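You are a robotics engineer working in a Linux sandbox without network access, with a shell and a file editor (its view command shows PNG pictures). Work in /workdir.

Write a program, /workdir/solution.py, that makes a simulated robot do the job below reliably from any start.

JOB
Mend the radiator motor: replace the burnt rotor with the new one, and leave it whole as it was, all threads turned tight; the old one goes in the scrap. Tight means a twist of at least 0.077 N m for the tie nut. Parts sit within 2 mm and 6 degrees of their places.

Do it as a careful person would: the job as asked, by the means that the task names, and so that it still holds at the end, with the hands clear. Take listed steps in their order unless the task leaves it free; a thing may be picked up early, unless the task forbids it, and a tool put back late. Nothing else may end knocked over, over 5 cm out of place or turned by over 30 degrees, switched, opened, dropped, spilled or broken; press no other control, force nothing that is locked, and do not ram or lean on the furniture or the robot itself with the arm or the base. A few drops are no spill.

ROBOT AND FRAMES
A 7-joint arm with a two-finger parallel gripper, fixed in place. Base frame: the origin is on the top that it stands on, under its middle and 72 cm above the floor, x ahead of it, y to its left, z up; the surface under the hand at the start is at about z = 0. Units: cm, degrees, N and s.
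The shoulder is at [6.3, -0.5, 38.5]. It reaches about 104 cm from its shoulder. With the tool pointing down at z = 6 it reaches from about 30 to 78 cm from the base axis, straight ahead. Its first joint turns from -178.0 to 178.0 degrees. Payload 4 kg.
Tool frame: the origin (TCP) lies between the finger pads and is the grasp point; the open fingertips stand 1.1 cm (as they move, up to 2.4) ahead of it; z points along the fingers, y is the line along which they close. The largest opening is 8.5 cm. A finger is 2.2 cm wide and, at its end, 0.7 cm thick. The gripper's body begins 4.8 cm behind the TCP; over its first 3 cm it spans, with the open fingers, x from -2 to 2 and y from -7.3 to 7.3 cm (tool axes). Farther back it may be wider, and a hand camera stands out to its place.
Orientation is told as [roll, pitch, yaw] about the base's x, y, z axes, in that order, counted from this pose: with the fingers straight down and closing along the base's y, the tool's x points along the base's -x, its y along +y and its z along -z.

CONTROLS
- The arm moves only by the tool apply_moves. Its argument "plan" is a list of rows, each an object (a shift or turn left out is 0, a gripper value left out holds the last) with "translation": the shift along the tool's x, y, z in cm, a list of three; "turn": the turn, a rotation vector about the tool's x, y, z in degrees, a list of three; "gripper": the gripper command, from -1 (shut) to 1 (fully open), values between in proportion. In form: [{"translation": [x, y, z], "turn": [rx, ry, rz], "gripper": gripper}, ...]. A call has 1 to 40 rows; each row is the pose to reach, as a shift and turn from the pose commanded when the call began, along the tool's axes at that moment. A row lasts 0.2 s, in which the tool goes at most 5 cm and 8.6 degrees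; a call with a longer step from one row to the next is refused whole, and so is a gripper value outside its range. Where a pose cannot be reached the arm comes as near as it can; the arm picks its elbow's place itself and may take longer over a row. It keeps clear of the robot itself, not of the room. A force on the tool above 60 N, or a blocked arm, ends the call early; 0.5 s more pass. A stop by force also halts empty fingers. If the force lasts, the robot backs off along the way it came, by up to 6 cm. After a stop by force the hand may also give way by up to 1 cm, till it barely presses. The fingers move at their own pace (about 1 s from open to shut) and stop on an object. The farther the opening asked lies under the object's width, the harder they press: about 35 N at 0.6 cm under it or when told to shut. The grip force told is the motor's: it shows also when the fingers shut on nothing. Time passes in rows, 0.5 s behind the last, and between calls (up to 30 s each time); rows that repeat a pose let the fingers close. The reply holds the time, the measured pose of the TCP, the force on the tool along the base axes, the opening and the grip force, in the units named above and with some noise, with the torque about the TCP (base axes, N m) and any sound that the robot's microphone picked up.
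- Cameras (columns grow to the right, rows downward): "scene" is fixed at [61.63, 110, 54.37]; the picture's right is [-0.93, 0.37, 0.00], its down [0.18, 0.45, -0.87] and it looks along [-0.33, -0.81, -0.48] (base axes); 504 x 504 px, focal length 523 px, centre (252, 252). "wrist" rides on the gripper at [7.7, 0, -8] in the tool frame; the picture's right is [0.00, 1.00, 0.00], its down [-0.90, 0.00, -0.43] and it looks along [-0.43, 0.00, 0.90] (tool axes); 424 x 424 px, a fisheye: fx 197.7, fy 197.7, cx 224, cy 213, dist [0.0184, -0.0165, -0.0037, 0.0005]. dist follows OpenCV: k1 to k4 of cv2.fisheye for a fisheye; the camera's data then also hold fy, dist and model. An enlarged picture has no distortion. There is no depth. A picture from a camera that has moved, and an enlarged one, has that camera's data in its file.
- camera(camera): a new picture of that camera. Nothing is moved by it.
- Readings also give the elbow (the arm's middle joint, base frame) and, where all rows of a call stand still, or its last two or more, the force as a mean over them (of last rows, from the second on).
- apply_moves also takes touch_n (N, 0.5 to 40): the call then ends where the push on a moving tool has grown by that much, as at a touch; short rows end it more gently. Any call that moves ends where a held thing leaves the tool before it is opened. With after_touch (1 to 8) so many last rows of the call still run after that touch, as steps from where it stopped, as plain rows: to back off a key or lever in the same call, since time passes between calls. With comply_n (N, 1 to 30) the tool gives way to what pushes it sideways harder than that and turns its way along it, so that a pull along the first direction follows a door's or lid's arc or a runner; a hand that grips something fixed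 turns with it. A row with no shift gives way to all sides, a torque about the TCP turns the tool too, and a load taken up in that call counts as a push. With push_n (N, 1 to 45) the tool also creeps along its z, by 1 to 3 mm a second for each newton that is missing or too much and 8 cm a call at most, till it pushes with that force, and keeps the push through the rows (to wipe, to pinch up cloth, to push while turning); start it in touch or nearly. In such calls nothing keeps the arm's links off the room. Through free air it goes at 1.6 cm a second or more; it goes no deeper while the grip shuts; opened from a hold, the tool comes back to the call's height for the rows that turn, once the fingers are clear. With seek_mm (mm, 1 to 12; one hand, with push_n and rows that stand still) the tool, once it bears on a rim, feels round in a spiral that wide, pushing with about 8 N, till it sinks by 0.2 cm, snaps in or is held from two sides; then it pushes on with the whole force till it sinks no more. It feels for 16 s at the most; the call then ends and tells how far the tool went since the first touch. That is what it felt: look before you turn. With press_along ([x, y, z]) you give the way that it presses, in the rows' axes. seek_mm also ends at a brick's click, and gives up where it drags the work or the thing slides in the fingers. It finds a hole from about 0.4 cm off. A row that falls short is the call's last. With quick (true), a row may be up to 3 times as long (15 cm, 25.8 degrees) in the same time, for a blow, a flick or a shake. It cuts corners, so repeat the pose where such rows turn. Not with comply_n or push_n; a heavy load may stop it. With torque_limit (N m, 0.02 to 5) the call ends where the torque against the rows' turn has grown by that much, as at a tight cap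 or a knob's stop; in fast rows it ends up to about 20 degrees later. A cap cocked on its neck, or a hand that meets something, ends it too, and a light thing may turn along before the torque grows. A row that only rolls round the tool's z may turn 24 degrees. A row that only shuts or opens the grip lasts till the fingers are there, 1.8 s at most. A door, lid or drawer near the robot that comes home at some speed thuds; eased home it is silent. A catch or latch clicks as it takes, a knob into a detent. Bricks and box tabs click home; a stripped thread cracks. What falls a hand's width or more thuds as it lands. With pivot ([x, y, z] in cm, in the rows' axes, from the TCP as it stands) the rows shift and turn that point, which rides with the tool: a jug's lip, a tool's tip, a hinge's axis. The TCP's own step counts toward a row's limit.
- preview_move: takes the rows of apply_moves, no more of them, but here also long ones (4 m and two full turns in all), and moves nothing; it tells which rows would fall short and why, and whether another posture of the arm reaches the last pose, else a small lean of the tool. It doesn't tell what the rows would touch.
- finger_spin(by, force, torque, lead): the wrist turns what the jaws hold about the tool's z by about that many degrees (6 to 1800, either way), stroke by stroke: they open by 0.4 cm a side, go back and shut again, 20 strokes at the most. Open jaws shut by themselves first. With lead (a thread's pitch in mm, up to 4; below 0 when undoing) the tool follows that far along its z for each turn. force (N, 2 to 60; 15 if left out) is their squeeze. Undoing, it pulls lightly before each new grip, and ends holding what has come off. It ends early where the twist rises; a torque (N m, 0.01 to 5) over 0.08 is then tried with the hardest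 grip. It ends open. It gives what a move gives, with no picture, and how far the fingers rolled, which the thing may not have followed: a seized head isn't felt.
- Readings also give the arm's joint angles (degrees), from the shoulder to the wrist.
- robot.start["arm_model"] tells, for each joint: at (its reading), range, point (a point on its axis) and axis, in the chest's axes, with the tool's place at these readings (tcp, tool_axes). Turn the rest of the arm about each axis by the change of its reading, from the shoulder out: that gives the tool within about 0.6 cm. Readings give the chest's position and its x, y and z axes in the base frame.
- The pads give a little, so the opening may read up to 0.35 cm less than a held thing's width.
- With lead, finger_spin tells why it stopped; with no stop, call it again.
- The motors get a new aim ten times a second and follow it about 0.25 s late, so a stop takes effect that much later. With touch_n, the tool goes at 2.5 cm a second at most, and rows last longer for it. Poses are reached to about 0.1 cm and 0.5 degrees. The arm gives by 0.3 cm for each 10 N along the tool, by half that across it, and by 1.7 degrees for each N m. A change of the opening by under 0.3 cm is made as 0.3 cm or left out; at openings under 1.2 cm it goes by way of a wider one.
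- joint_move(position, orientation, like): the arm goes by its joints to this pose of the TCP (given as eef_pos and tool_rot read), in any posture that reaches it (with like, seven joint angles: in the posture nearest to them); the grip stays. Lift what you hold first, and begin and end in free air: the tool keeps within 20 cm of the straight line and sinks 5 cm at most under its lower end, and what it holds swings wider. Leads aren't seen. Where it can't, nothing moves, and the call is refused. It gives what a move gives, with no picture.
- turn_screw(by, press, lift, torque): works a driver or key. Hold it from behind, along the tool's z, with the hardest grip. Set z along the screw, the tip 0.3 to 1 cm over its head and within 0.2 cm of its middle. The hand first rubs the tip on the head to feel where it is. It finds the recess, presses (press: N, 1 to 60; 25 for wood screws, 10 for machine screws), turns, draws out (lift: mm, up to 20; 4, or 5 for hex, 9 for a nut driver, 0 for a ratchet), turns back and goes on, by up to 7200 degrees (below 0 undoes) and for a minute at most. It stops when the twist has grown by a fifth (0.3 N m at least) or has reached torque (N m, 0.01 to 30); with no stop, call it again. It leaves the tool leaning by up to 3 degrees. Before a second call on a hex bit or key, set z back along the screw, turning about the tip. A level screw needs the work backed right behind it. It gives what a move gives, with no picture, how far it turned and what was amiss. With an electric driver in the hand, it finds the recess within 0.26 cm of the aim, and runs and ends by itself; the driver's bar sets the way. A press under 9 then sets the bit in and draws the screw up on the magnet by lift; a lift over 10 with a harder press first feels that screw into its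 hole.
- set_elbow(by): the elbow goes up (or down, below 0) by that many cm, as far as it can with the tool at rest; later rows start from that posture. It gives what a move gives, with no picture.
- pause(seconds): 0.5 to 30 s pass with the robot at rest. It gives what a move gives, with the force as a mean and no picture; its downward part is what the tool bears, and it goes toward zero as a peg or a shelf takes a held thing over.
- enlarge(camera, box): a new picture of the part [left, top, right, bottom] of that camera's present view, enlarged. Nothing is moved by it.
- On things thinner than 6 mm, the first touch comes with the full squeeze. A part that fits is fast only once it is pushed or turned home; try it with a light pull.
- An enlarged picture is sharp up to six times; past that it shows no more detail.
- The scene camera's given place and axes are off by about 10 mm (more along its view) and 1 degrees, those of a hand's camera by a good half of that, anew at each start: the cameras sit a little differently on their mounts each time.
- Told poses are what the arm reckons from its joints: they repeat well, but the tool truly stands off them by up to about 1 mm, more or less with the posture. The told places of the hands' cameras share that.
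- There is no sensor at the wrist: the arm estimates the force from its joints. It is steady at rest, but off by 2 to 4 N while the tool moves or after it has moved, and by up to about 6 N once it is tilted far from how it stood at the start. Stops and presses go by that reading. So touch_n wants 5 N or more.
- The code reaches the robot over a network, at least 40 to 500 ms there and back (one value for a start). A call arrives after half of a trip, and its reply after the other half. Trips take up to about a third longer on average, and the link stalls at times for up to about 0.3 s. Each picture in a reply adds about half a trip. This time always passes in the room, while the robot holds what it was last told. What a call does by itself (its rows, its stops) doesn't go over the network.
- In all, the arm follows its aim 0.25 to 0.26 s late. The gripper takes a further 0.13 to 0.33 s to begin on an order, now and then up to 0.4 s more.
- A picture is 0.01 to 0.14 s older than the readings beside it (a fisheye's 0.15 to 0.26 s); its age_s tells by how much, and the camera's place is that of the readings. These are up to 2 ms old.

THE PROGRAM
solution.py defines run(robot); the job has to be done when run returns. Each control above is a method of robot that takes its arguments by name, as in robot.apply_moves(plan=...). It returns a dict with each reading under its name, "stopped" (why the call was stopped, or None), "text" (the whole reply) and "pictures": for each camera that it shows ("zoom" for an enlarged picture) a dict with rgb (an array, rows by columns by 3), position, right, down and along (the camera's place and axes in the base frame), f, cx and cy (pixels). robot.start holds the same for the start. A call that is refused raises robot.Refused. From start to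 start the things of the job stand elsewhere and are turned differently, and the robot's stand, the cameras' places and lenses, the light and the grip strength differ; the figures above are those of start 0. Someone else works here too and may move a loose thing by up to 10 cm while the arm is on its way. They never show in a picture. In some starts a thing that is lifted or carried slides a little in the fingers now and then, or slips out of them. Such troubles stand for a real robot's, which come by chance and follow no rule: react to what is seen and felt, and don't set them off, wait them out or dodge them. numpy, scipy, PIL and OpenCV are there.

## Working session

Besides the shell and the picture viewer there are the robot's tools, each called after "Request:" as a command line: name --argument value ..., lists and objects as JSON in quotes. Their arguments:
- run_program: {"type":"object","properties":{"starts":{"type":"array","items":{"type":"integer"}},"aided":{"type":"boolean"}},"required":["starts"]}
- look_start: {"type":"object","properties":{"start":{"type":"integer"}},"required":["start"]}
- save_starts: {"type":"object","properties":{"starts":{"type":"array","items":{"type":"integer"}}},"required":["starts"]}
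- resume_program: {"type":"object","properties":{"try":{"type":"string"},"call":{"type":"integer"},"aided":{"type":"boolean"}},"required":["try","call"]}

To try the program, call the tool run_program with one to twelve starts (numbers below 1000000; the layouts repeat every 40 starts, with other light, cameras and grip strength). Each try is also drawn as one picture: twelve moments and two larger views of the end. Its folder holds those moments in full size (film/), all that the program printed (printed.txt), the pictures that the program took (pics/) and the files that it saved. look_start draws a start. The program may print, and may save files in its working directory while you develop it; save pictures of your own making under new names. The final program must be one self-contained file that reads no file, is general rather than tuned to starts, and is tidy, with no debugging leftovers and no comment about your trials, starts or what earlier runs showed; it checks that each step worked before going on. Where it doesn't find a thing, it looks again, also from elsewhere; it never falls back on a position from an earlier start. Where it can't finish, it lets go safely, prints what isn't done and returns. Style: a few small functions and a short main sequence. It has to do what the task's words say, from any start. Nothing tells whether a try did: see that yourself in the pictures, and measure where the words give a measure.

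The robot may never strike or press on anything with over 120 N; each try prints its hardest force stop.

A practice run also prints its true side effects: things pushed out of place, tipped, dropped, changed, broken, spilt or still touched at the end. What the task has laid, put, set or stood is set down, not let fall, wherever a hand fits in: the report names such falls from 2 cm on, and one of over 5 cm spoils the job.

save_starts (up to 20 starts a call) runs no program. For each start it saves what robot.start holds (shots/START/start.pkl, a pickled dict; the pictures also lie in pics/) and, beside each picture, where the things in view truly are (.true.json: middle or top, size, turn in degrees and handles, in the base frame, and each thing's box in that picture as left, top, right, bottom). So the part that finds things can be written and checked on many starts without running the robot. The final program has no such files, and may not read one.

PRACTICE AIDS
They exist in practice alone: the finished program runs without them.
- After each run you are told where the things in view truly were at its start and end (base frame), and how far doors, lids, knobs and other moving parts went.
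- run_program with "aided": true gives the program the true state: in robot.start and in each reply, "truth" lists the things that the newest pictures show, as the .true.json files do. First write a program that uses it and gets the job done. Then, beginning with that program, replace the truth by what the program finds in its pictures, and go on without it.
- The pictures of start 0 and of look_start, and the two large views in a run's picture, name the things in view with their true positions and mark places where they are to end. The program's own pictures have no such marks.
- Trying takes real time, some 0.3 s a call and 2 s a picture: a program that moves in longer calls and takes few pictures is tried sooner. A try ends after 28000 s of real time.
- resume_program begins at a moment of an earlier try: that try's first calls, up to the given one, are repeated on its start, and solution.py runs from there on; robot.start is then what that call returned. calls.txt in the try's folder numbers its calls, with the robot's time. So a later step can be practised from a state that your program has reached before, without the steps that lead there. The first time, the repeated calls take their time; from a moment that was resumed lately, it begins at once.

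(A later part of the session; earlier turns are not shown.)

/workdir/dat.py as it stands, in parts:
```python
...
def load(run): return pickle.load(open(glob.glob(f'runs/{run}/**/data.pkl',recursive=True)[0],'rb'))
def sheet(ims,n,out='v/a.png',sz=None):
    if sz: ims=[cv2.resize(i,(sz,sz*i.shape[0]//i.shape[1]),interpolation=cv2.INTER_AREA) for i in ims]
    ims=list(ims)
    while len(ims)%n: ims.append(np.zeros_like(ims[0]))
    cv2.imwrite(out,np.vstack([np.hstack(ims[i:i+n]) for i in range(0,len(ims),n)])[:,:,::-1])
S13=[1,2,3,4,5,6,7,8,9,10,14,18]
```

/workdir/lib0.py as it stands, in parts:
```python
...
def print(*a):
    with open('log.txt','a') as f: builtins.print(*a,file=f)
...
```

```bash
cd /workdir; for s in 0 6; do grep -e '^spin' -e '> nut' -e '  tz' runs/014_start$s/log.txt | sed -e 's/p=\[[^]]*\] rot=\[[^]]*\] F=\[[^]]*\]//' -e "s/'mean force[^']*',//" -e 's/pics=\[\]//' -e 's/stop=.*\[/[/' | awk '/> nut/{print s" |"$0; s="";next}{s=$0}' | cut -c1-260; done
```

```text
 |    > nut 12.8 yaw 0.0
spin t=30.7  T=[0.24, -0.25, 0.12] w=1.94 gf=0.1 q7=31.2 [ 'fingers rolled: -120.0', 'strokes: 2'] |    > nut 12.9 yaw 120.0
spinNone t=55.8  T=[0.03, -0.22, 0.07] w=1.94 gf=0.0 q7=-0.7 [ 'fingers rolled: 161.0', 'strokes: 4', 'stopped: it turns too hard, or the strokes slip, at about 0.34 N m'] |    > nut 12.8 yaw -38.0
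spin0.1 t=67.5  T=[0.06, -0.16, 0.09] w=1.94 gf=0.0 q7=-0.7 [ 'fingers rolled: 1.0', 'strokes: 2', 'stopped: the twist at the wrist rose to the torque asked for'] |    > nut 12.8 yaw -38.0
spin0.15 t=78.6  T=[0.09, -0.34, -0.08] w=1.94 gf=0.1 q7=-0.8 [ 'fingers rolled: 1.0', 'strokes: 2', 'stopped: the twist at the wrist rose to the torque asked for'] |    > nut 12.8 yaw -39.0
spin0.2 t=90.2  T=[0.05, -0.1, 0.04] w=1.98 gf=0.1 q7=-2.9 [ 'fingers rolled: 2.0', 'strokes: 2', 'stopped: the twist at the wrist rose to the torque asked for'] |    > nut 12.8 yaw -39.0
spin0.3 t=126.7  T=[-0.05, -0.18, 0.05] w=1.94 gf=0.1 q7=-57.3 [ 'fingers rolled: 231.0', 'strokes: 5', 'stopped: the twist at the wrist rose to the torque asked for'] |    > nut 12.8 yaw -42.0
spin0.5 t=170.8  T=[-0.09, -0.21, 0.0] w=2.09 gf=0.1 q7=-55.8 [ 'fingers rolled: 360.0', 'strokes: 5'] |    > nut 12.8 yaw -44.0
spin0.8 t=203.4  T=[0.07, -0.31, 0.01] w=1.98 gf=0.1 q7=-55.7 [ 'fingers rolled: 360.0', 'strokes: 4'] |    > nut 12.8 yaw -45.0
 |    > nut 12.8 yaw 0.0
    tz 0.02 hand 4.0 [] |    > nut 12.9 yaw 4.0
    tz 0.0 hand 7.8 [] |    > nut 12.9 yaw 8.0
    tz -0.01 hand 12.1 [] |    > nut 12.9 yaw 12.0
    tz -0.03 hand 16.1 [] |    > nut 12.9 yaw 16.0
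    tz 0.09 hand 20.1 [] |    > nut 12.9 yaw 20.0
    tz 0.02 hand 16.2 [] |    > nut 12.9 yaw 16.0
    tz 0.01 hand 12.1 [] |    > nut 12.9 yaw 12.0
    tz 0.1 hand 8.2 [] |    > nut 12.9 yaw 8.0
    tz 0.02 hand 4.1 [] |    > nut 12.9 yaw 4.0
    tz 0.08 hand 0.3 [] |    > nut 12.8 yaw 1.0
    tz 0.04 hand -4.1 [] |    > nut 12.8 yaw -4.0
    tz 0.0 hand -7.8 [] |    > nut 12.8 yaw -7.0
    tz 0.17 hand -11.9 [] |    > nut 12.8 yaw -11.0
    tz 0.14 hand -15.7 [] |    > nut 12.8 yaw -14.0
    tz 0.0 hand -19.9 [] |    > nut 12.8 yaw -18.0
    tz -0.04 hand -23.9 [] |    > nut 12.8 yaw -22.0
    tz 0.02 hand -27.7 [] |    > nut 12.8 yaw -25.0
    tz 0.12 hand -31.6 [] |    > nut 12.8 yaw -28.0
    tz 0.31 hand -35.7 [] |    > nut 12.8 yaw -31.0
 |    > nut 12.8 yaw 0.0
spin t=29.1  T=[0.22, 0.16, -0.06] w=1.92 gf=0.0 q7=30.2 [ 'fingers rolled: -120.0', 'strokes: 2'] |    > nut 12.9 yaw 120.0
spinNone t=54.8  T=[0.22, -0.05, -0.12] w=1.92 gf=0.1 q7=-4.3 [ 'fingers rolled: 164.0', 'strokes: 4', 'stopped: it turns too hard, or the strokes slip, at about 0.39 N m'] |    > nut 12.8 yaw -43.0
spin0.1 t=66.5  T=[0.13, -0.06, -0.07] w=1.92 gf=0.1 q7=-4.1 [ 'fingers rolled: 0.0', 'strokes: 2', 'stopped: the twist at the wrist rose to the torque asked for'] |    > nut 12.8 yaw -44.0
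spin0.15 t=77.9  T=[-0.05, 0.2, -0.08] w=1.92 gf=0.0 q7=-5.0 [ 'fingers rolled: 1.0', 'strokes: 2', 'stopped: the twist at the wrist rose to the torque asked for'] |    > nut 12.8 yaw -44.0
spin0.2 t=89.4  T=[-0.05, 0.13, -0.13] w=1.92 gf=0.0 q7=-5.6 [ 'fingers rolled: 1.0', 'strokes: 2', 'stopped: the twist at the wrist rose to the torque asked for'] |    > nut 12.8 yaw -45.0
spin0.3 t=133.1  T=[-0.09, 0.36, -0.08] w=1.92 gf=0.0 q7=-96.6 [ 'fingers rolled: 360.0', 'strokes: 6'] |    > nut 12.8 yaw -48.0
spin0.5 t=173.1  T=[0.22, -0.1, -0.09] w=1.92 gf=0.1 q7=-165.3 [ 'fingers rolled: 220.0', 'strokes: 4', 'stopped: it turns too hard, or the strokes slip, at about 0.41 N m'] |    > nut 12.8 yaw -50.0
spin0.8 t=205.2  T=[-0.26, 0.19, -0.02] w=2.07 gf=0.1 q7=-163.7 [ 'fingers rolled: 360.0', 'strokes: 3'] |    > nut 12.8 yaw -51.0
 |    > nut 12.8 yaw 0.0
    tz 0.07 hand 3.8 [] |    > nut 12.9 yaw 4.0
    tz -0.02 hand 7.7 [] |    > nut 12.9 yaw 8.0
    tz -0.04 hand 11.7 [] |    > nut 12.9 yaw 12.0
    tz -0.02 hand 15.7 [] |    > nut 12.9 yaw 16.0
    tz -0.07 hand 19.9 [] |    > nut 12.9 yaw 20.0
    tz -0.03 hand 15.6 [] |    > nut 12.9 yaw 16.0
    tz 0.02 hand 11.7 [] |    > nut 12.9 yaw 12.0
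    tz 0.08 hand 8.0 [] |    > nut 12.9 yaw 8.0
    tz 0.06 hand 3.9 [] |    > nut 12.9 yaw 4.0
    tz -0.03 hand -0.2 [] |    > nut 12.8 yaw 0.0
    tz 0.09 hand -4.1 [] |    > nut 12.8 yaw -4.0
    tz -0.05 hand -8.2 [] |    > nut 12.8 yaw -8.0
    tz 0.03 hand -12.1 [] |    > nut 12.8 yaw -11.0
    tz 0.01 hand -16.0 [] |    > nut 12.8 yaw -15.0
    tz -0.01 hand -20.2 [] |    > nut 12.8 yaw -19.0
    tz 0.07 hand -24.0 [] |    > nut 12.8 yaw -22.0
    tz 0.16 hand -28.0 [] |    > nut 12.8 yaw -26.0
    tz 0.16 hand -31.9 [] |    > nut 12.8 yaw -29.0
    tz 0.19 hand -35.8 [] |    > nut 12.8 yaw -33.0
```

```bash
cd /workdir; ls; cat src/a_head.py; cat src/b_view.py
```

```text
dat.py
e1.py
e10.py
e2.py
e3.py
e4.py
e5.py
e6.py
e7.py
e8.py
e9.py
lay.py
lib0.py
m0.npy
mont.py
mounts13.pkl
pics
pr.sh
rect.py
runs
shots
solution.py
src
start0
t1.py
t2.py
t3.py
v
vis.py
import cv2
import numpy as np
from scipy import ndimage
from scipy.optimize import least_squares
from scipy.spatial.transform import Rotation

UP = np.array([0.0, 0.0, 1.0])


# ---------------------------------------------------------------- geometry

def wrap(angle, period=360.0):
    return (angle + period / 2) % period - period / 2


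def heading(yaw):
    return np.array([np.cos(np.radians(yaw)), np.sin(np.radians(yaw)), 0.0])


def bearing(vector):
    return float(np.degrees(np.arctan2(vector[1], vector[0])))


def turned(vector):
    """The rotation matrix of a rotation vector in degrees."""
    return Rotation.from_rotvec(vector, degrees=True).as_matrix()


def at_height(point, z):
    return np.array([point[0], point[1], z], float)


def apart(a, b):
    return float(np.hypot(a[0] - b[0], a[1] - b[1]))


class Pose:
    """A place and three axes (the columns of a matrix)."""

    def __init__(self, place, axes):
        self.place = np.array(place, float)
        self.axes = turned(UP * axes) if np.isscalar(axes) else np.array(axes, float)

    def __matmul__(self, other):
        if isinstance(other, Pose):
            return Pose(self @ other.place, self.axes @ other.axes)
        return np.asarray(other, float) @ self.axes.T + self.place

    def inverse(self):
        return Pose(-self.place @ self.axes, self.axes.T)

    def shifted(self, by):
        return Pose(self.place + by, self.axes)

    def nudged(self, step):
        """Shifted by step[:3] and turned about its own place by step[3:], in the outer axes."""
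        return Pose(self.place + step[:3], turned(step[3:]) @ self.axes)

    @property
    def yaw(self):
        return bearing(self.axes[:, 0])

    @property
    def tilt(self):
        return float(np.degrees(np.arccos(np.clip(self.axes[2, 2], -1, 1))))


# An outline is an array of rows [x, y, z, tangent x, y, z] along edges that show in a picture.

def circle(radius, z, x=0.0, count=40):
    a = np.linspace(0, 2 * np.pi, count, endpoint=False)
    c, s, zero = np.cos(a), np.sin(a), np.zeros(count)
    return np.column_stack([x + radius * c, radius * s, zero + z, -s, c, zero])


def polygon(corners, z, per_side=8):
    corners, rows = np.array(corners, float), []
    for a, b in zip(corners, np.roll(corners, -1, axis=0)):
        along = (b - a) / np.linalg.norm(b - a)
        rows += [[*(a + (b - a) * t), z, *along, 0.0] for t in np.linspace(0.12, 0.88, per_side)]
    return np.array(rows)


def rectangle(x, y, z, per_side=20):
    return polygon([(x, y), (-x, y), (-x, -y), (x, -y)], z, per_side)


def hexagon(flats, z):
    return polygon([heading(30 + 60 * k)[:2] * flats / np.sqrt(3) for k in range(6)], z)


def lozenge(radius, ear, reach, z):
    """The rim of a disc with two round ears at x = +-reach, joined by straight flanks."""
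    bend = np.arccos((radius - ear) / reach)
    flank = reach * np.sin(bend)
    normal = np.r_[np.linspace(0.15, 0.9, 4) * bend, np.full(12, bend),
                   bend + np.linspace(0.1, 0.9, 6) * (np.pi / 2 - bend)]
    c, s = np.cos(normal), np.sin(normal)
    run = np.r_[np.zeros(4), np.linspace(0.05, 0.95, 12) * flank, np.zeros(6)]
    on_ear = np.arange(len(normal)) < 16
    r = np.where(on_ear, ear, radius)
    quarter = np.column_stack([on_ear * reach + r * c - run * s, r * s + run * c, 0 * c + z, -s, c, 0 * c])
    return np.vstack([quarter * [i, j, 1, i, j, 1] for i in (1, -1) for j in (1, -1)])


# ---------------------------------------------------------------- pictures

class View:
    """A picture with its camera. `mount` corrects the told place, in the camera's own axes."""

    def __init__(self, picture, mount=np.zeros(6)):
        self.picture = picture
        self.rgb = picture["rgb"].astype(np.float32)
        told = Pose(picture["position"], np.column_stack([picture[k] for k in ("right", "down", "along")]))
        self.camera = told @ Pose(mount[:3], turned(mount[3:]))
        self.focal = np.array([picture["f"], picture.get("fy", picture["f"])])
        self.centre = np.array([picture["cx"], picture["cy"]])
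        self.fisheye = picture.get("model") == "fisheye"
        self.usable = np.ones(self.rgb.shape[:2], np.uint8)

    def pixels(self, points):
        local = self.camera.inverse() @ points
        side, depth = local[..., :2], local[..., 2:]
        if not self.fisheye:
            return np.where(depth > 0.1, side / np.maximum(depth, 0.1), 1e3) * self.focal + self.centre
        radius = np.linalg.norm(side, axis=-1, keepdims=True) + 1e-9
        angle = np.arctan2(radius, depth)
        bent = angle * (1 + sum(k * angle ** (2 * i + 2) for i, k in enumerate(self.picture["dist"])))
        return np.where(angle < 1.12, side / radius * bent, 1e3) * self.focal + self.centre

    def sample(self, image, pixels, how=cv2.INTER_LINEAR):
        pixels = np.clip(pixels - 0.5, -9, 9999).astype(np.float32)
        return cv2.remap(image, pixels[..., 0], pixels[..., 1], how)

    def shows(self, pixels):
        return self.sample(self.usable, pixels, cv2.INTER_NEAREST) > 0

    def top_view(self, centre, cells, cell):
        """The level plane through `centre`, seen from straight above; the first index runs along x."""
        steps = np.arange(-cells, cells + 1) * cell
        points = np.stack(np.meshgrid(steps, steps, [0.0], indexing="ij"), -1)[:, :, 0] + centre
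        pixels = self.pixels(points)
        density = np.linalg.norm(pixels[cells + 1, cells] - pixels[cells, cells])
        blurred = cv2.GaussianBlur(self.rgb, (0, 0), float(np.clip(0.4 * density, 0.3, 6)))
        return self.sample(blurred, pixels), self.shows(pixels)


def edge_field(image, shown):
    """Edges as complex numbers: strength from 0 to 1, and twice the angle of the normal."""
    smooth = cv2.GaussianBlur(np.sqrt(image + 4), (0, 0), 0.8)
    along_x, along_y = np.gradient(smooth, axis=(0, 1))
    field = ((along_x + 1j * along_y) ** 2).sum(-1)
    field = field / (np.abs(field) + 0.06) * ndimage.binary_erosion(shown, iterations=3)
    return ndimage.gaussian_filter(field, 0.6).astype(np.complex64)


def match(view, outline, near, radius, cell, yaws=(0.0,)):
    """The best fit of an upright outline within `radius` of the point `near`: (pose, score up to 1)."""
    span = int(radius / cell)
    rim = int(np.linalg.norm(outline[:, :2], axis=1).max() / cell) + 2
    fields = {z: edge_field(*view.top_view(near + UP * z, span + rim, cell)) for z in set(outline[:, 2])}
    best = (None, -1.0)
    for yaw in yaws:
        axes = turned(UP * yaw)
        offsets = np.rint(outline[:, :3] @ axes.T / cell).astype(int) + rim
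        normals = -((outline[:, 3:] @ axes.T) @ [1, -1j, 0]) ** 2
        score = np.zeros((2 * span + 1, 2 * span + 1), np.float32)
        for z, (i, j, _), normal in zip(outline[:, 2], offsets, normals.astype(np.complex64)):
            score += (fields[z][i:i + 2 * span + 1, j:j + 2 * span + 1] * normal).real
        i, j = np.unravel_index(score.argmax(), score.shape)
        if score[i, j] / len(outline) > best[1]:
            best = (Pose(near + np.array([i - span, j - span, 0]) * cell, yaw), score[i, j] / len(outline))
    return best


def edge_points(view, outline, pose, reach):
    """Seeks the real edge across each outline point: (model points, edge pixels, normals, weights)."""
    pixels = view.pixels(pose @ outline[:, :3])
    tangents = view.pixels(pose @ (outline[:, :3] + 0.02 * outline[:, 3:])) - pixels
    tangents /= np.linalg.norm(tangents, axis=1, keepdims=True) + 1e-9
    normals = tangents[:, ::-1] * [1, -1]
    steps = np.arange(-reach - 2, reach + 2.01, 0.5)
    lines = pixels[:, None] + steps[None, :, None] * normals[:, None]
    profile = np.mean([view.sample(view.rgb, lines + k * tangents[:, None]) for k in (-2, -1, 0, 1, 2)], axis=0)
    slope = np.linalg.norm(ndimage.gaussian_filter1d(profile, 1.5, axis=1, order=1), axis=2) * 2
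    peaks = (slope[:, 1:-1] >= slope[:, :-2]) & (slope[:, 1:-1] > slope[:, 2:])
    merit = peaks * np.minimum(slope[:, 1:-1], 25) * np.exp(-0.5 * (steps[1:-1] / (0.6 * reach)) ** 2)
    rows, k = np.arange(len(pixels)), merit.argmax(1) + 1
    left, top, right = slope[rows, k - 1], slope[rows, k], slope[rows, k + 1]
    offset = steps[k] + 0.25 * (left - right) / np.minimum(left - 2 * top + right, -1e-6)
    good = (merit.max(1) > 1.0) & (top > 2.5) & view.shows(lines).all(1)
    weights = np.minimum(top / 8, 1)
    return outline[good, :3], (pixels + offset[:, None] * normals)[good], normals[good], weights[good]


def refine(views, outline, pose, slack, reaches=(7, 4, 2.5, 2.5)):
    """Fits the outline to the edges in the views: (pose, share of the outline that lies on an edge).

    `slack` tells how far the pose may stray: x, y, z in cm and three turns in degrees, 0 for fixed.
    """
    slack, step = np.array(slack, float), np.zeros(6)

    def misfit(free, found):
        moved = pose.nudged(free * slack)
        gaps = [((view.pixels(moved @ points) - pixels) * normals).sum(1) * weights
                for view, (points, pixels, normals, weights) in zip(views, found)]
        return np.concatenate(gaps + [free])

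    for reach in reaches:
        found = [edge_points(view, outline, pose.nudged(step * slack), reach) for view in views]
        fit = least_squares(misfit, step, args=(found,), loss="cauchy", f_scale=reach / 4)
        step = fit.x
    return pose.nudged(step * slack), float((np.abs(fit.fun[:-6]) < 1.0).sum() / len(outline))
```

```bash
cd /workdir; cat lib0.py; cat vis.py dat.py rect.py t1.py pr.sh mont.py; nproc; free -g
```

```text
import numpy as np, cv2, time, json
from scipy.spatial.transform import Rotation as Rot
import builtins
def print(*a):
    with open('log.txt','a') as f: builtins.print(*a,file=f)
R0=np.diag([-1.,1,-1])
def rot(yaw,roll=0,pitch=0): return Rot.from_euler('xyz',[roll,pitch,yaw],degrees=True).as_matrix()@R0
class Arm:
    def __init__(s,robot):
        s.r=robot; s.last=robot.start; s.truth={}; s.take(robot.start,'start'); s.sync()
    def sync(s): s.cp=s.p.copy(); s.cR=s.R.copy()
    def take(s,r,name=''):
        if 'eef_pos' in r:
            s.last=r
            s.p=np.array(r['eef_pos'],float); s.R=Rot.from_euler('xyz',r['tool_rot'],degrees=True).as_matrix()@R0
            extra=[l for l in r['text'].split('\n') if l.split(':')[0] not in('time','eef_pos','tool_rot','wrist_force','ft_torque','grip_width','gripper_force','joint angles','elbow','chest position','chest axes')]
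            print(f"{name} t={r['time']} p={r['eef_pos']} rot={r['tool_rot']} F={r['wrist_force']} T={r['ft_torque']} w={r['grip_width']} gf={r['gripper_force']} q7={r['joint angles'][6]} stop={r['stopped']} pics={list(r.get('pictures',{}))}",extra)
        if 'truth' in r: s.truth=r['truth']
        return r
    def show(s,*names):
        th=s.truth['things'] if isinstance(s.truth,dict) else s.truth
        for t in th:
            if not names or any(n in t['name'] for n in names): print('    >',t['name'],t.get('centre'),'yaw',t.get('yaw'),'tilt',t.get('tilt'),t.get('foot_top_z'))
    def things(s,name):
        th=s.truth['things'] if isinstance(s.truth,dict) else s.truth
        return [t for t in th if t['name']==name]
    def move(s,p=None,R=None,grip=None,step=4.0,ang=8.0,hold=0,name='move',**kw):
        p=s.cp if p is None else np.array(p,float); R=s.cR if R is None else R
        d=s.cR.T@(p-s.cp); w=Rot.from_matrix(s.cR.T@R).as_rotvec(degrees=True)
        n=max(1,int(np.ceil(max(np.linalg.norm(d)/step,np.linalg.norm(w)/ang))))
        if n+hold>40:
            k=(40-hold)/n*0.95
            s.move(s.cp+(p-s.cp)*k,s.cR@Rot.from_rotvec(w*k,degrees=True).as_matrix(),grip,step,ang,0,name,**kw)
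            if s.last['stopped']: return s.last
            return s.move(p,R,grip,step,ang,hold,name,**kw)
        rows=[dict(translation=(d*min(1,i/n)).tolist(),turn=(w*min(1,i/n)).tolist()) for i in range(1,n+hold+1)]
        if grip is not None:
            for r in rows: r['gripper']=grip
        r=s.take(s.r.apply_moves(plan=rows,**kw),name)
        if r['stopped'] or 'push_n' in kw or 'comply_n' in kw or np.linalg.norm(s.p-p)>1: s.sync()
        else: s.cp=p.copy(); s.cR=R.copy()
        return r
    def grip(s,width,n=2):
        return s.take(s.r.apply_moves(plan=[dict(gripper=float(np.clip(width/4.25-1,-1,1)))]*n),'grip')
    def zoom(s,box,camera='wrist'):
        r=s.take(s.r.enlarge(camera=camera,box=[int(b) for b in box])); return r['pictures']['zoom']
    def zoom_at(s,X,half,camera='wrist'):
        pic=s.take(s.r.camera(camera=camera))['pictures'][camera] if camera not in s.last.get('pictures',{}) else s.last['pictures'][camera]
        u,v=project(pic,np.array([X],float))[0]; n=pic['rgb'].shape[0]
        u=np.clip(u,half,n-half); v=np.clip(v,half,n-half)
        return s.zoom([u-half,v-half,u+half,v+half],camera)
def project(pic,X):
    A=np.array([pic['right'],pic['down'],pic['along']]); c=(X-np.array(pic['position']))@A.T
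    if pic.get('model')=='fisheye':
        r=np.hypot(c[:,0],c[:,1]); th=np.arctan2(r,c[:,2]); k=pic['dist']
        td=th*(1+k[0]*th**2+k[1]*th**4+k[2]*th**6+k[3]*th**8)
        m=c[:,:2]*(td/np.maximum(r,1e-9))[:,None]
    else: m=c[:,:2]/c[:,2:]
    return m*[pic['f'],pic.get('fy',pic['f'])]+[pic['cx'],pic['cy']]
def roll(a,deg,dz=0,grip=None,name='roll',**kw):
    n=int(np.ceil(abs(deg)/23))
    rows=[dict(translation=[0,0,dz*i/n],turn=[0,0,deg*i/n]) for i in range(1,n+1)]
    return a.take(a.r.apply_moves(plan=rows,**kw),name)
def go(a,p,R,**kw):
    a.move(p,R,hold=4,**kw)
    for k in range(2):
        if np.linalg.norm((a.p-p)[:2])<0.07: break
        a.cp=a.cp+0.7*(a.p-a.cp); a.move(p,R,name='fix',hold=4)
def look(a,*names):
    a.take(a.r.camera(camera='wrist')); a.show(*names)
import pickle
DATA=[]
def keep(tag,a,pic):
    DATA.append(dict(tag=tag,pic=pic,p=a.p.copy(),R=a.R.copy(),w=a.last['grip_width'],q=a.last['joint angles'],truth=a.truth))
def dump(): pickle.dump(DATA,open('data.pkl','wb'))
def wrap(x): return (x+180)%360-180
def posture(p,yaw):
    d=np.array(p[:2])-[6,0]; az=np.degrees(np.arctan2(d[1],d[0])); r=np.hypot(*d); h=p[2]+30.96-38.5; L=np.hypot(r,h)
    q4=np.degrees(np.arccos(np.clip((L*L-42.08**2-31.43**2)/(2*42.08*31.43),-1,1)))
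    q2=90-np.degrees(np.arctan2(h,r))-np.degrees(np.arccos(np.clip((L*L+42.08**2-31.43**2)/(2*42.08*L),-1,1)))
    return [float(x) for x in (az,q2,0,q4,0,180-q2-q4,wrap(180+yaw-az))]
def jmove(a,p,yaw):
    q=posture(p,yaw); r=a.take(a.r.joint_move(position=[float(x) for x in p],orientation=[0,0,float(wrap(yaw))],like=q),'jmove'); a.sync()
    print('   like',np.round(q,1),'got',r['joint angles'],'want',np.round(p,2),round(wrap(yaw),1)); a.take(a.r.pause(seconds=0.6),'  pause'); a.sync()
def shot(a,tag):
    pic=a.take(a.r.camera(camera='wrist'))['pictures']['wrist']; keep(tag,a,pic); a.pic=pic; return pic
def zoom(a,tag,X,half):
    u,v=project(a.pic,np.array([X],float))[0]; u=np.clip(u,half,424-half); v=np.clip(v,half,424-half)
    keep(tag,a,a.zoom([u-half,v-half,u+half,v+half]))
exec(open('src/a_head.py').read()); exec(open('src/b_view.py').read())
from dat import *
def draw(view,outline,pose,col=(255,0,255),im=None):
    im=view.picture['rgb'].copy() if im is None else im
    for u,v in view.pixels(pose@outline[:,:3]): cv2.circle(im,(int((u-.5)*16),int((v-.5)*16)),14,col,-1,cv2.LINE_AA,4)
    return im
import json
np.set_printoptions(precision=3,suppress=True,linewidth=160)
def picfile(run,name):
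    p=json.load(open(f'runs/{run}/pics/{name}.json')); p['rgb']=cv2.imread(f'runs/{run}/pics/{name}.png')[:,:,::-1].copy(); return p
import pickle,glob,numpy as np,cv2
def load(run): return pickle.load(open(glob.glob(f'runs/{run}/**/data.pkl',recursive=True)[0],'rb'))
def sheet(ims,n,out='v/a.png',sz=None):
    if sz: ims=[cv2.resize(i,(sz,sz*i.shape[0]//i.shape[1]),interpolation=cv2.INTER_AREA) for i in ims]
    ims=list(ims)
    while len(ims)%n: ims.append(np.zeros_like(ims[0]))
    cv2.imwrite(out,np.vstack([np.hstack(ims[i:i+n]) for i in range(0,len(ims),n)])[:,:,::-1])
S13=[1,2,3,4,5,6,7,8,9,10,14,18]
import pickle,json,numpy as np,cv2
from lib0 import project
def truth(s):
    th={}
    for c in('scene','wrist'):
        for t in json.load(open(f'shots/{s}/pics/000_{c}.true.json'))['things']:
            th[(t['name'],tuple(t.get('centre',t.get('top'))))]=t
    return list(th.values())
def start(s): return pickle.load(open(f'shots/{s}/start.pkl','rb'))
if __name__=='__main__':
  ims=[]
  for s in [0,1,3,4,5,8,9,10,11,24,31,37]:
    d=start(s); T=truth(s); cv=[t for t in T if t['name']=='end cover'][0]
    y=np.radians(cv['yaw']); U=np.array([np.cos(y),np.sin(y),0]); V=np.array([-U[1],U[0],0]); O=np.array(cv['centre'])*[1,1,0]
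    uu,vv=np.meshgrid(np.arange(-60,60,0.2),np.arange(50,-30,-0.2))
    X=O+uu.reshape(-1,1)*U+vv.reshape(-1,1)*V
    pic=d['pictures']['wrist']; m=project(pic,X).reshape(*uu.shape,2).astype(np.float32)
    im=cv2.remap(pic['rgb'],m[...,0],m[...,1],cv2.INTER_LINEAR)[:,:,::-1].copy()
    for k in range(0,600,50):
        for j in range(0,400,50): cv2.circle(im,(k,j),1,(0,255,255),-1)
    b=np.array([6,0,0])-O; cv2.circle(im,(int((b@U+60)*5),int((50-b@V)*5)),8,(255,0,255),2)
    for r in (26,72): cv2.circle(im,(int((b@U+60)*5),int((50-b@V)*5)),r*5,(255,0,255),1)
    cv2.putText(im,str(s),(5,20),0,0.7,(0,255,255),2); ims.append(im)
  cv2.imwrite('v/a.png',np.vstack([np.hstack(ims[i:i+3]) for i in range(0,12,3)]))
from vis import *
import time
NUT=np.vstack([hexagon(1.2,1.0),circle(0.33,1.0)])
np.set_printoptions(precision=3,suppress=True,linewidth=160)
ims=[];res={}
for s in S13:
    D=load(f'013_start{s}'); c=[t for t in D[0]['truth'] if t['name']=='end cover'][0]
    M=Pose(np.array(c['centre'])*[1,1,0],c['yaw']); obs=[]; t0=time.time(); sc=[]
    for k,d in enumerate([d for d in D if d['tag']=='calnut']):
        v=View(d['pic']); g=M@[5.7*(-1,1)[k%2],0,12.3]
        p,score=match(v,NUT,g,2.0,0.035,np.arange(0,60,6)); p,sh=refine([v],NUT,p,[1,1,1,0,0,10])
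        obs.append((k%2,d['pic'],v.pixels(p@[0,0,1.0]))); sc.append((round(float(score),2),round(sh,2)))
        if s==7: ims.append(draw(v,NUT,p))
    def f(x):
        m=Pose([x[6],x[7],0],x[8]); r=[]
        for k,pic,uv in obs:
            v=View({**pic,'rgb':pic['rgb'][:1,:1]},x[:6]); X=m@[5.7*(-1,1)[k],0,13.3]
            r+=list((v.pixels(X)-uv)/v.focal*np.linalg.norm(X-v.camera.place))
        return np.array(r+[(x[8]-M.yaw)*1])
    fit=least_squares(f,np.r_[np.zeros(6),M.place[:2],M.yaw]); res[s]=fit.x
    if 1: print(s,fit.x[:6],'dM',fit.x[6:]-np.r_[M.place[:2],M.yaw],'rms',fit.fun.std().round(3),'max',abs(fit.fun).max().round(3),min(sc),round(time.time()-t0,1))
pickle.dump(res,open('mounts13.pkl','wb')); sheet(ims,5,sz=300)
cat $(find $1 -name log.txt) | sed -e 's/, "joints allow[^"]*"//' -e 's/"joints allow[^"]*"//' -e 's/T=\[[^]]*\]//' -e 's/ stop=None//' -e 's/ pics=\[\]//' -e 's/ \[\]$//' -e "s/\['mean force[^']*'\]//" | cut -c1-${2:-170}
import sys,cv2,numpy as np
out=sys.argv[1]; n=int(sys.argv[2]); sz=int(sys.argv[3]); fs=sys.argv[4:]
ims=[]
for f in fs:
    im=cv2.imread(f); h,w=im.shape[:2]; s=sz/max(h,w); im=cv2.resize(im,None,fx=s,fy=s,interpolation=cv2.INTER_AREA if s<1 else cv2.INTER_CUBIC)
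    c=np.zeros((sz,sz,3),np.uint8); c[:im.shape[0],:im.shape[1]]=im[:sz,:sz]
    cv2.putText(c,f.split('/')[-1][:-4] if 'runs' not in f else f.split('/')[1][-9:]+' '+f.split('/')[-1][:-4],(3,12),0,0.4,(0,255,255),1)
    ims.append(c)
while len(ims)%n: ims.append(np.zeros((sz,sz,3),np.uint8))
cv2.imwrite(out,np.vstack([np.hstack(ims[i:i+n]) for i in range(0,len(ims),n)]))
2
               total        used        free      shared  buff/cache   available
Mem:               3           0           3           0           0           3
Swap:              0           0           0
```

View /workdir/start0/pics/000_scene.png

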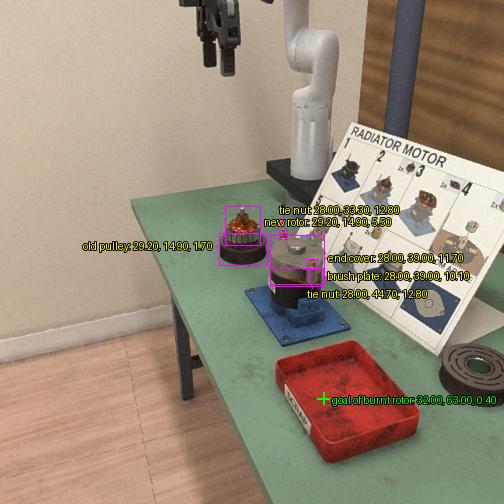

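```bash
cd /workdir; cat > t4.py <<'E'
from vis import *
ims=[]
for s in S13:
    D=load(f'013_start{s}'); 
    if s==1: print([(d['tag'],d['p'].round(1)) for d in D])
    ims.append(D[0]['pic']['rgb'])
sheet(ims,4,sz=424)
E
python t4.py; cat e10.py | head -80; cat e9.py
```

```text
[('over', array([28., 54., 38.])), ('cal', array([28., 54., 21.])), ('calnut', array([28., 54., 21.])), ('calnut', array([28., 54., 21.])), ('cal', array([28., 54., 21.])), ('calnut', array([28., 54., 21.])), ('calnut', array([28., 54., 21.])), ('cal', array([28., 54., 21.])), ('calnut', array([28., 54., 21.])), ('calnut', array([28., 54., 21.])), ('cal', array([28., 54., 21.])), ('calnut', array([28., 54., 21.])), ('calnut', array([28., 54., 21.])), ('cal', array([28., 54., 30.])), ('calnut', array([28., 54., 30.])), ('calnut', array([28., 54., 30.])), ('fingers', array([28., 54., 30.])), ('fingers', array([28., 54., 30.])), ('rotor_hi', array([28., 29., 24.])), ('rotor', array([28., 29., 16.])), ('rotor', array([28., 29., 16.])), ('held', array([27.9, 28.9, 27. ])), ('held', array([27.9, 28.9, 27. ])), ('held', array([27.9, 29. , 27. ])), ('held', array([27.9, 29. , 27. ]))]
def run(robot):
    a=Arm(robot); t0=time.time(); Z=np.array([0,0,1.])
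    c=a.things('end cover')[0]; M=np.array(c['centre'])*[1,1,0]; my=c['yaw']; U=np.array([np.cos(np.radians(my)),np.sin(np.radians(my)),0]); hy=my+90
    def nut(n):
        a.take(robot.camera(camera='wrist')); t=min(a.things('tie nut'),key=lambda t:np.linalg.norm(np.array(t['centre'])[:2]-n[:2])); print('    > nut',t['centre'][2],'yaw',wrap(t['yaw']-my))
    n=M+5.7*U
    jmove(a,n+22*Z,hy); a.grip(2.4); go(a,n+15.0*Z,rot(hy),step=1); nut(n)
    a.take(robot.finger_spin(by=-120,force=20,lead=-1.0),'spin'); nut(n)
    for tq in (None,0.1,0.15,0.2,0.3,0.5,0.8):
        kw={} if tq is None else dict(torque=tq)
        r=a.take(robot.finger_spin(by=360,force=20,lead=1.0,**kw),f'spin{tq}'); nut(n)
    a.sync(); a.move(n+22*Z)
    n=M-5.7*U
    jmove(a,n+22*Z,hy); a.grip(2.4); go(a,n+15.0*Z,rot(hy),step=1); nut(n); a.grip(0)
    for k in [-4]*5+[4]*14:
        roll(a,k); r=robot.pause(seconds=0.5); print('    tz',r['ft_torque'][2],'hand',round(wrap(r['tool_rot'][2]-hy),1),[l for l in r['text'].split('\n') if 'sound' in l or 'crack' in l]); nut(n)
    a.grip(2.4)
def run(robot):
    a=Arm(robot); t0=time.time(); Z=np.array([0,0,1.])
    try:
        c=a.things('end cover')[0]; M=np.array(c['centre'])*[1,1,0]; my=c['yaw']; U=np.array([np.cos(np.radians(my)),np.sin(np.radians(my)),0]); V=np.cross(Z,U)
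        N=np.array(a.things('new rotor')[0]['centre'])*[1,1,0]; a.show()
        hy=my+90
        jmove(a,M+38*Z,hy); shot(a,'over'); a.show('rotor','tray','pulley')
        jmove(a,M+21*Z,hy)
        q7=a.last['joint angles'][6]
        for dy in (0,-90*np.sign(q7),-180*np.sign(q7),90*np.sign(q7) if abs(q7)<82 else 60*np.sign(q7)):
            if dy: jmove(a,M+21*Z,hy+dy)
            shot(a,'cal')
            for s in(-1,1): zoom(a,'calnut',M+s*5.7*U+13.3*Z,35)
        jmove(a,M+30*Z,hy); shot(a,'cal')
        for s in(-1,1): zoom(a,'calnut',M+s*5.7*U+13.3*Z,35)
        a.grip(2.0); shot(a,'fingers'); zoom(a,'fingers',a.p-1.0*Z,50)
        a.grip(5)
        jmove(a,N+24*Z,hy); shot(a,'rotor_hi'); a.show('rotor','tray','pulley')
        N=np.array(a.things('new rotor')[0]['centre'])*[1,1,0]
        go(a,N+16*Z,rot(hy)); shot(a,'rotor'); a.show('rotor','tray','pulley'); zoom(a,'rotor',N+8*Z,70)
        N=np.array(a.things('new rotor')[0]['centre'])*[1,1,0]
        go(a,N+10.2*Z,rot(hy),step=1,touch_n=10); look(a,'rotor'); a.grip(0); a.move(N+16*Z,step=1); look(a,'rotor'); a.move(N+27*Z,hold=3); shot(a,'held'); zoom(a,'held',N+25*Z,80); a.show('rotor')
        for k in range(2):
            a.move(M+27*Z,hold=2); look(a,'rotor'); a.move(N+27*Z,hold=2); look(a,'rotor')
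        shot(a,'held'); zoom(a,'held',N+25*Z,80)
        go(a,N+13*Z,rot(hy)); a.move(N+9.5*Z,step=0.3,touch_n=7); a.grip(5); a.move(N+20*Z); look(a,'rotor')
    finally:
        print(time.time()-t0); dump()
```

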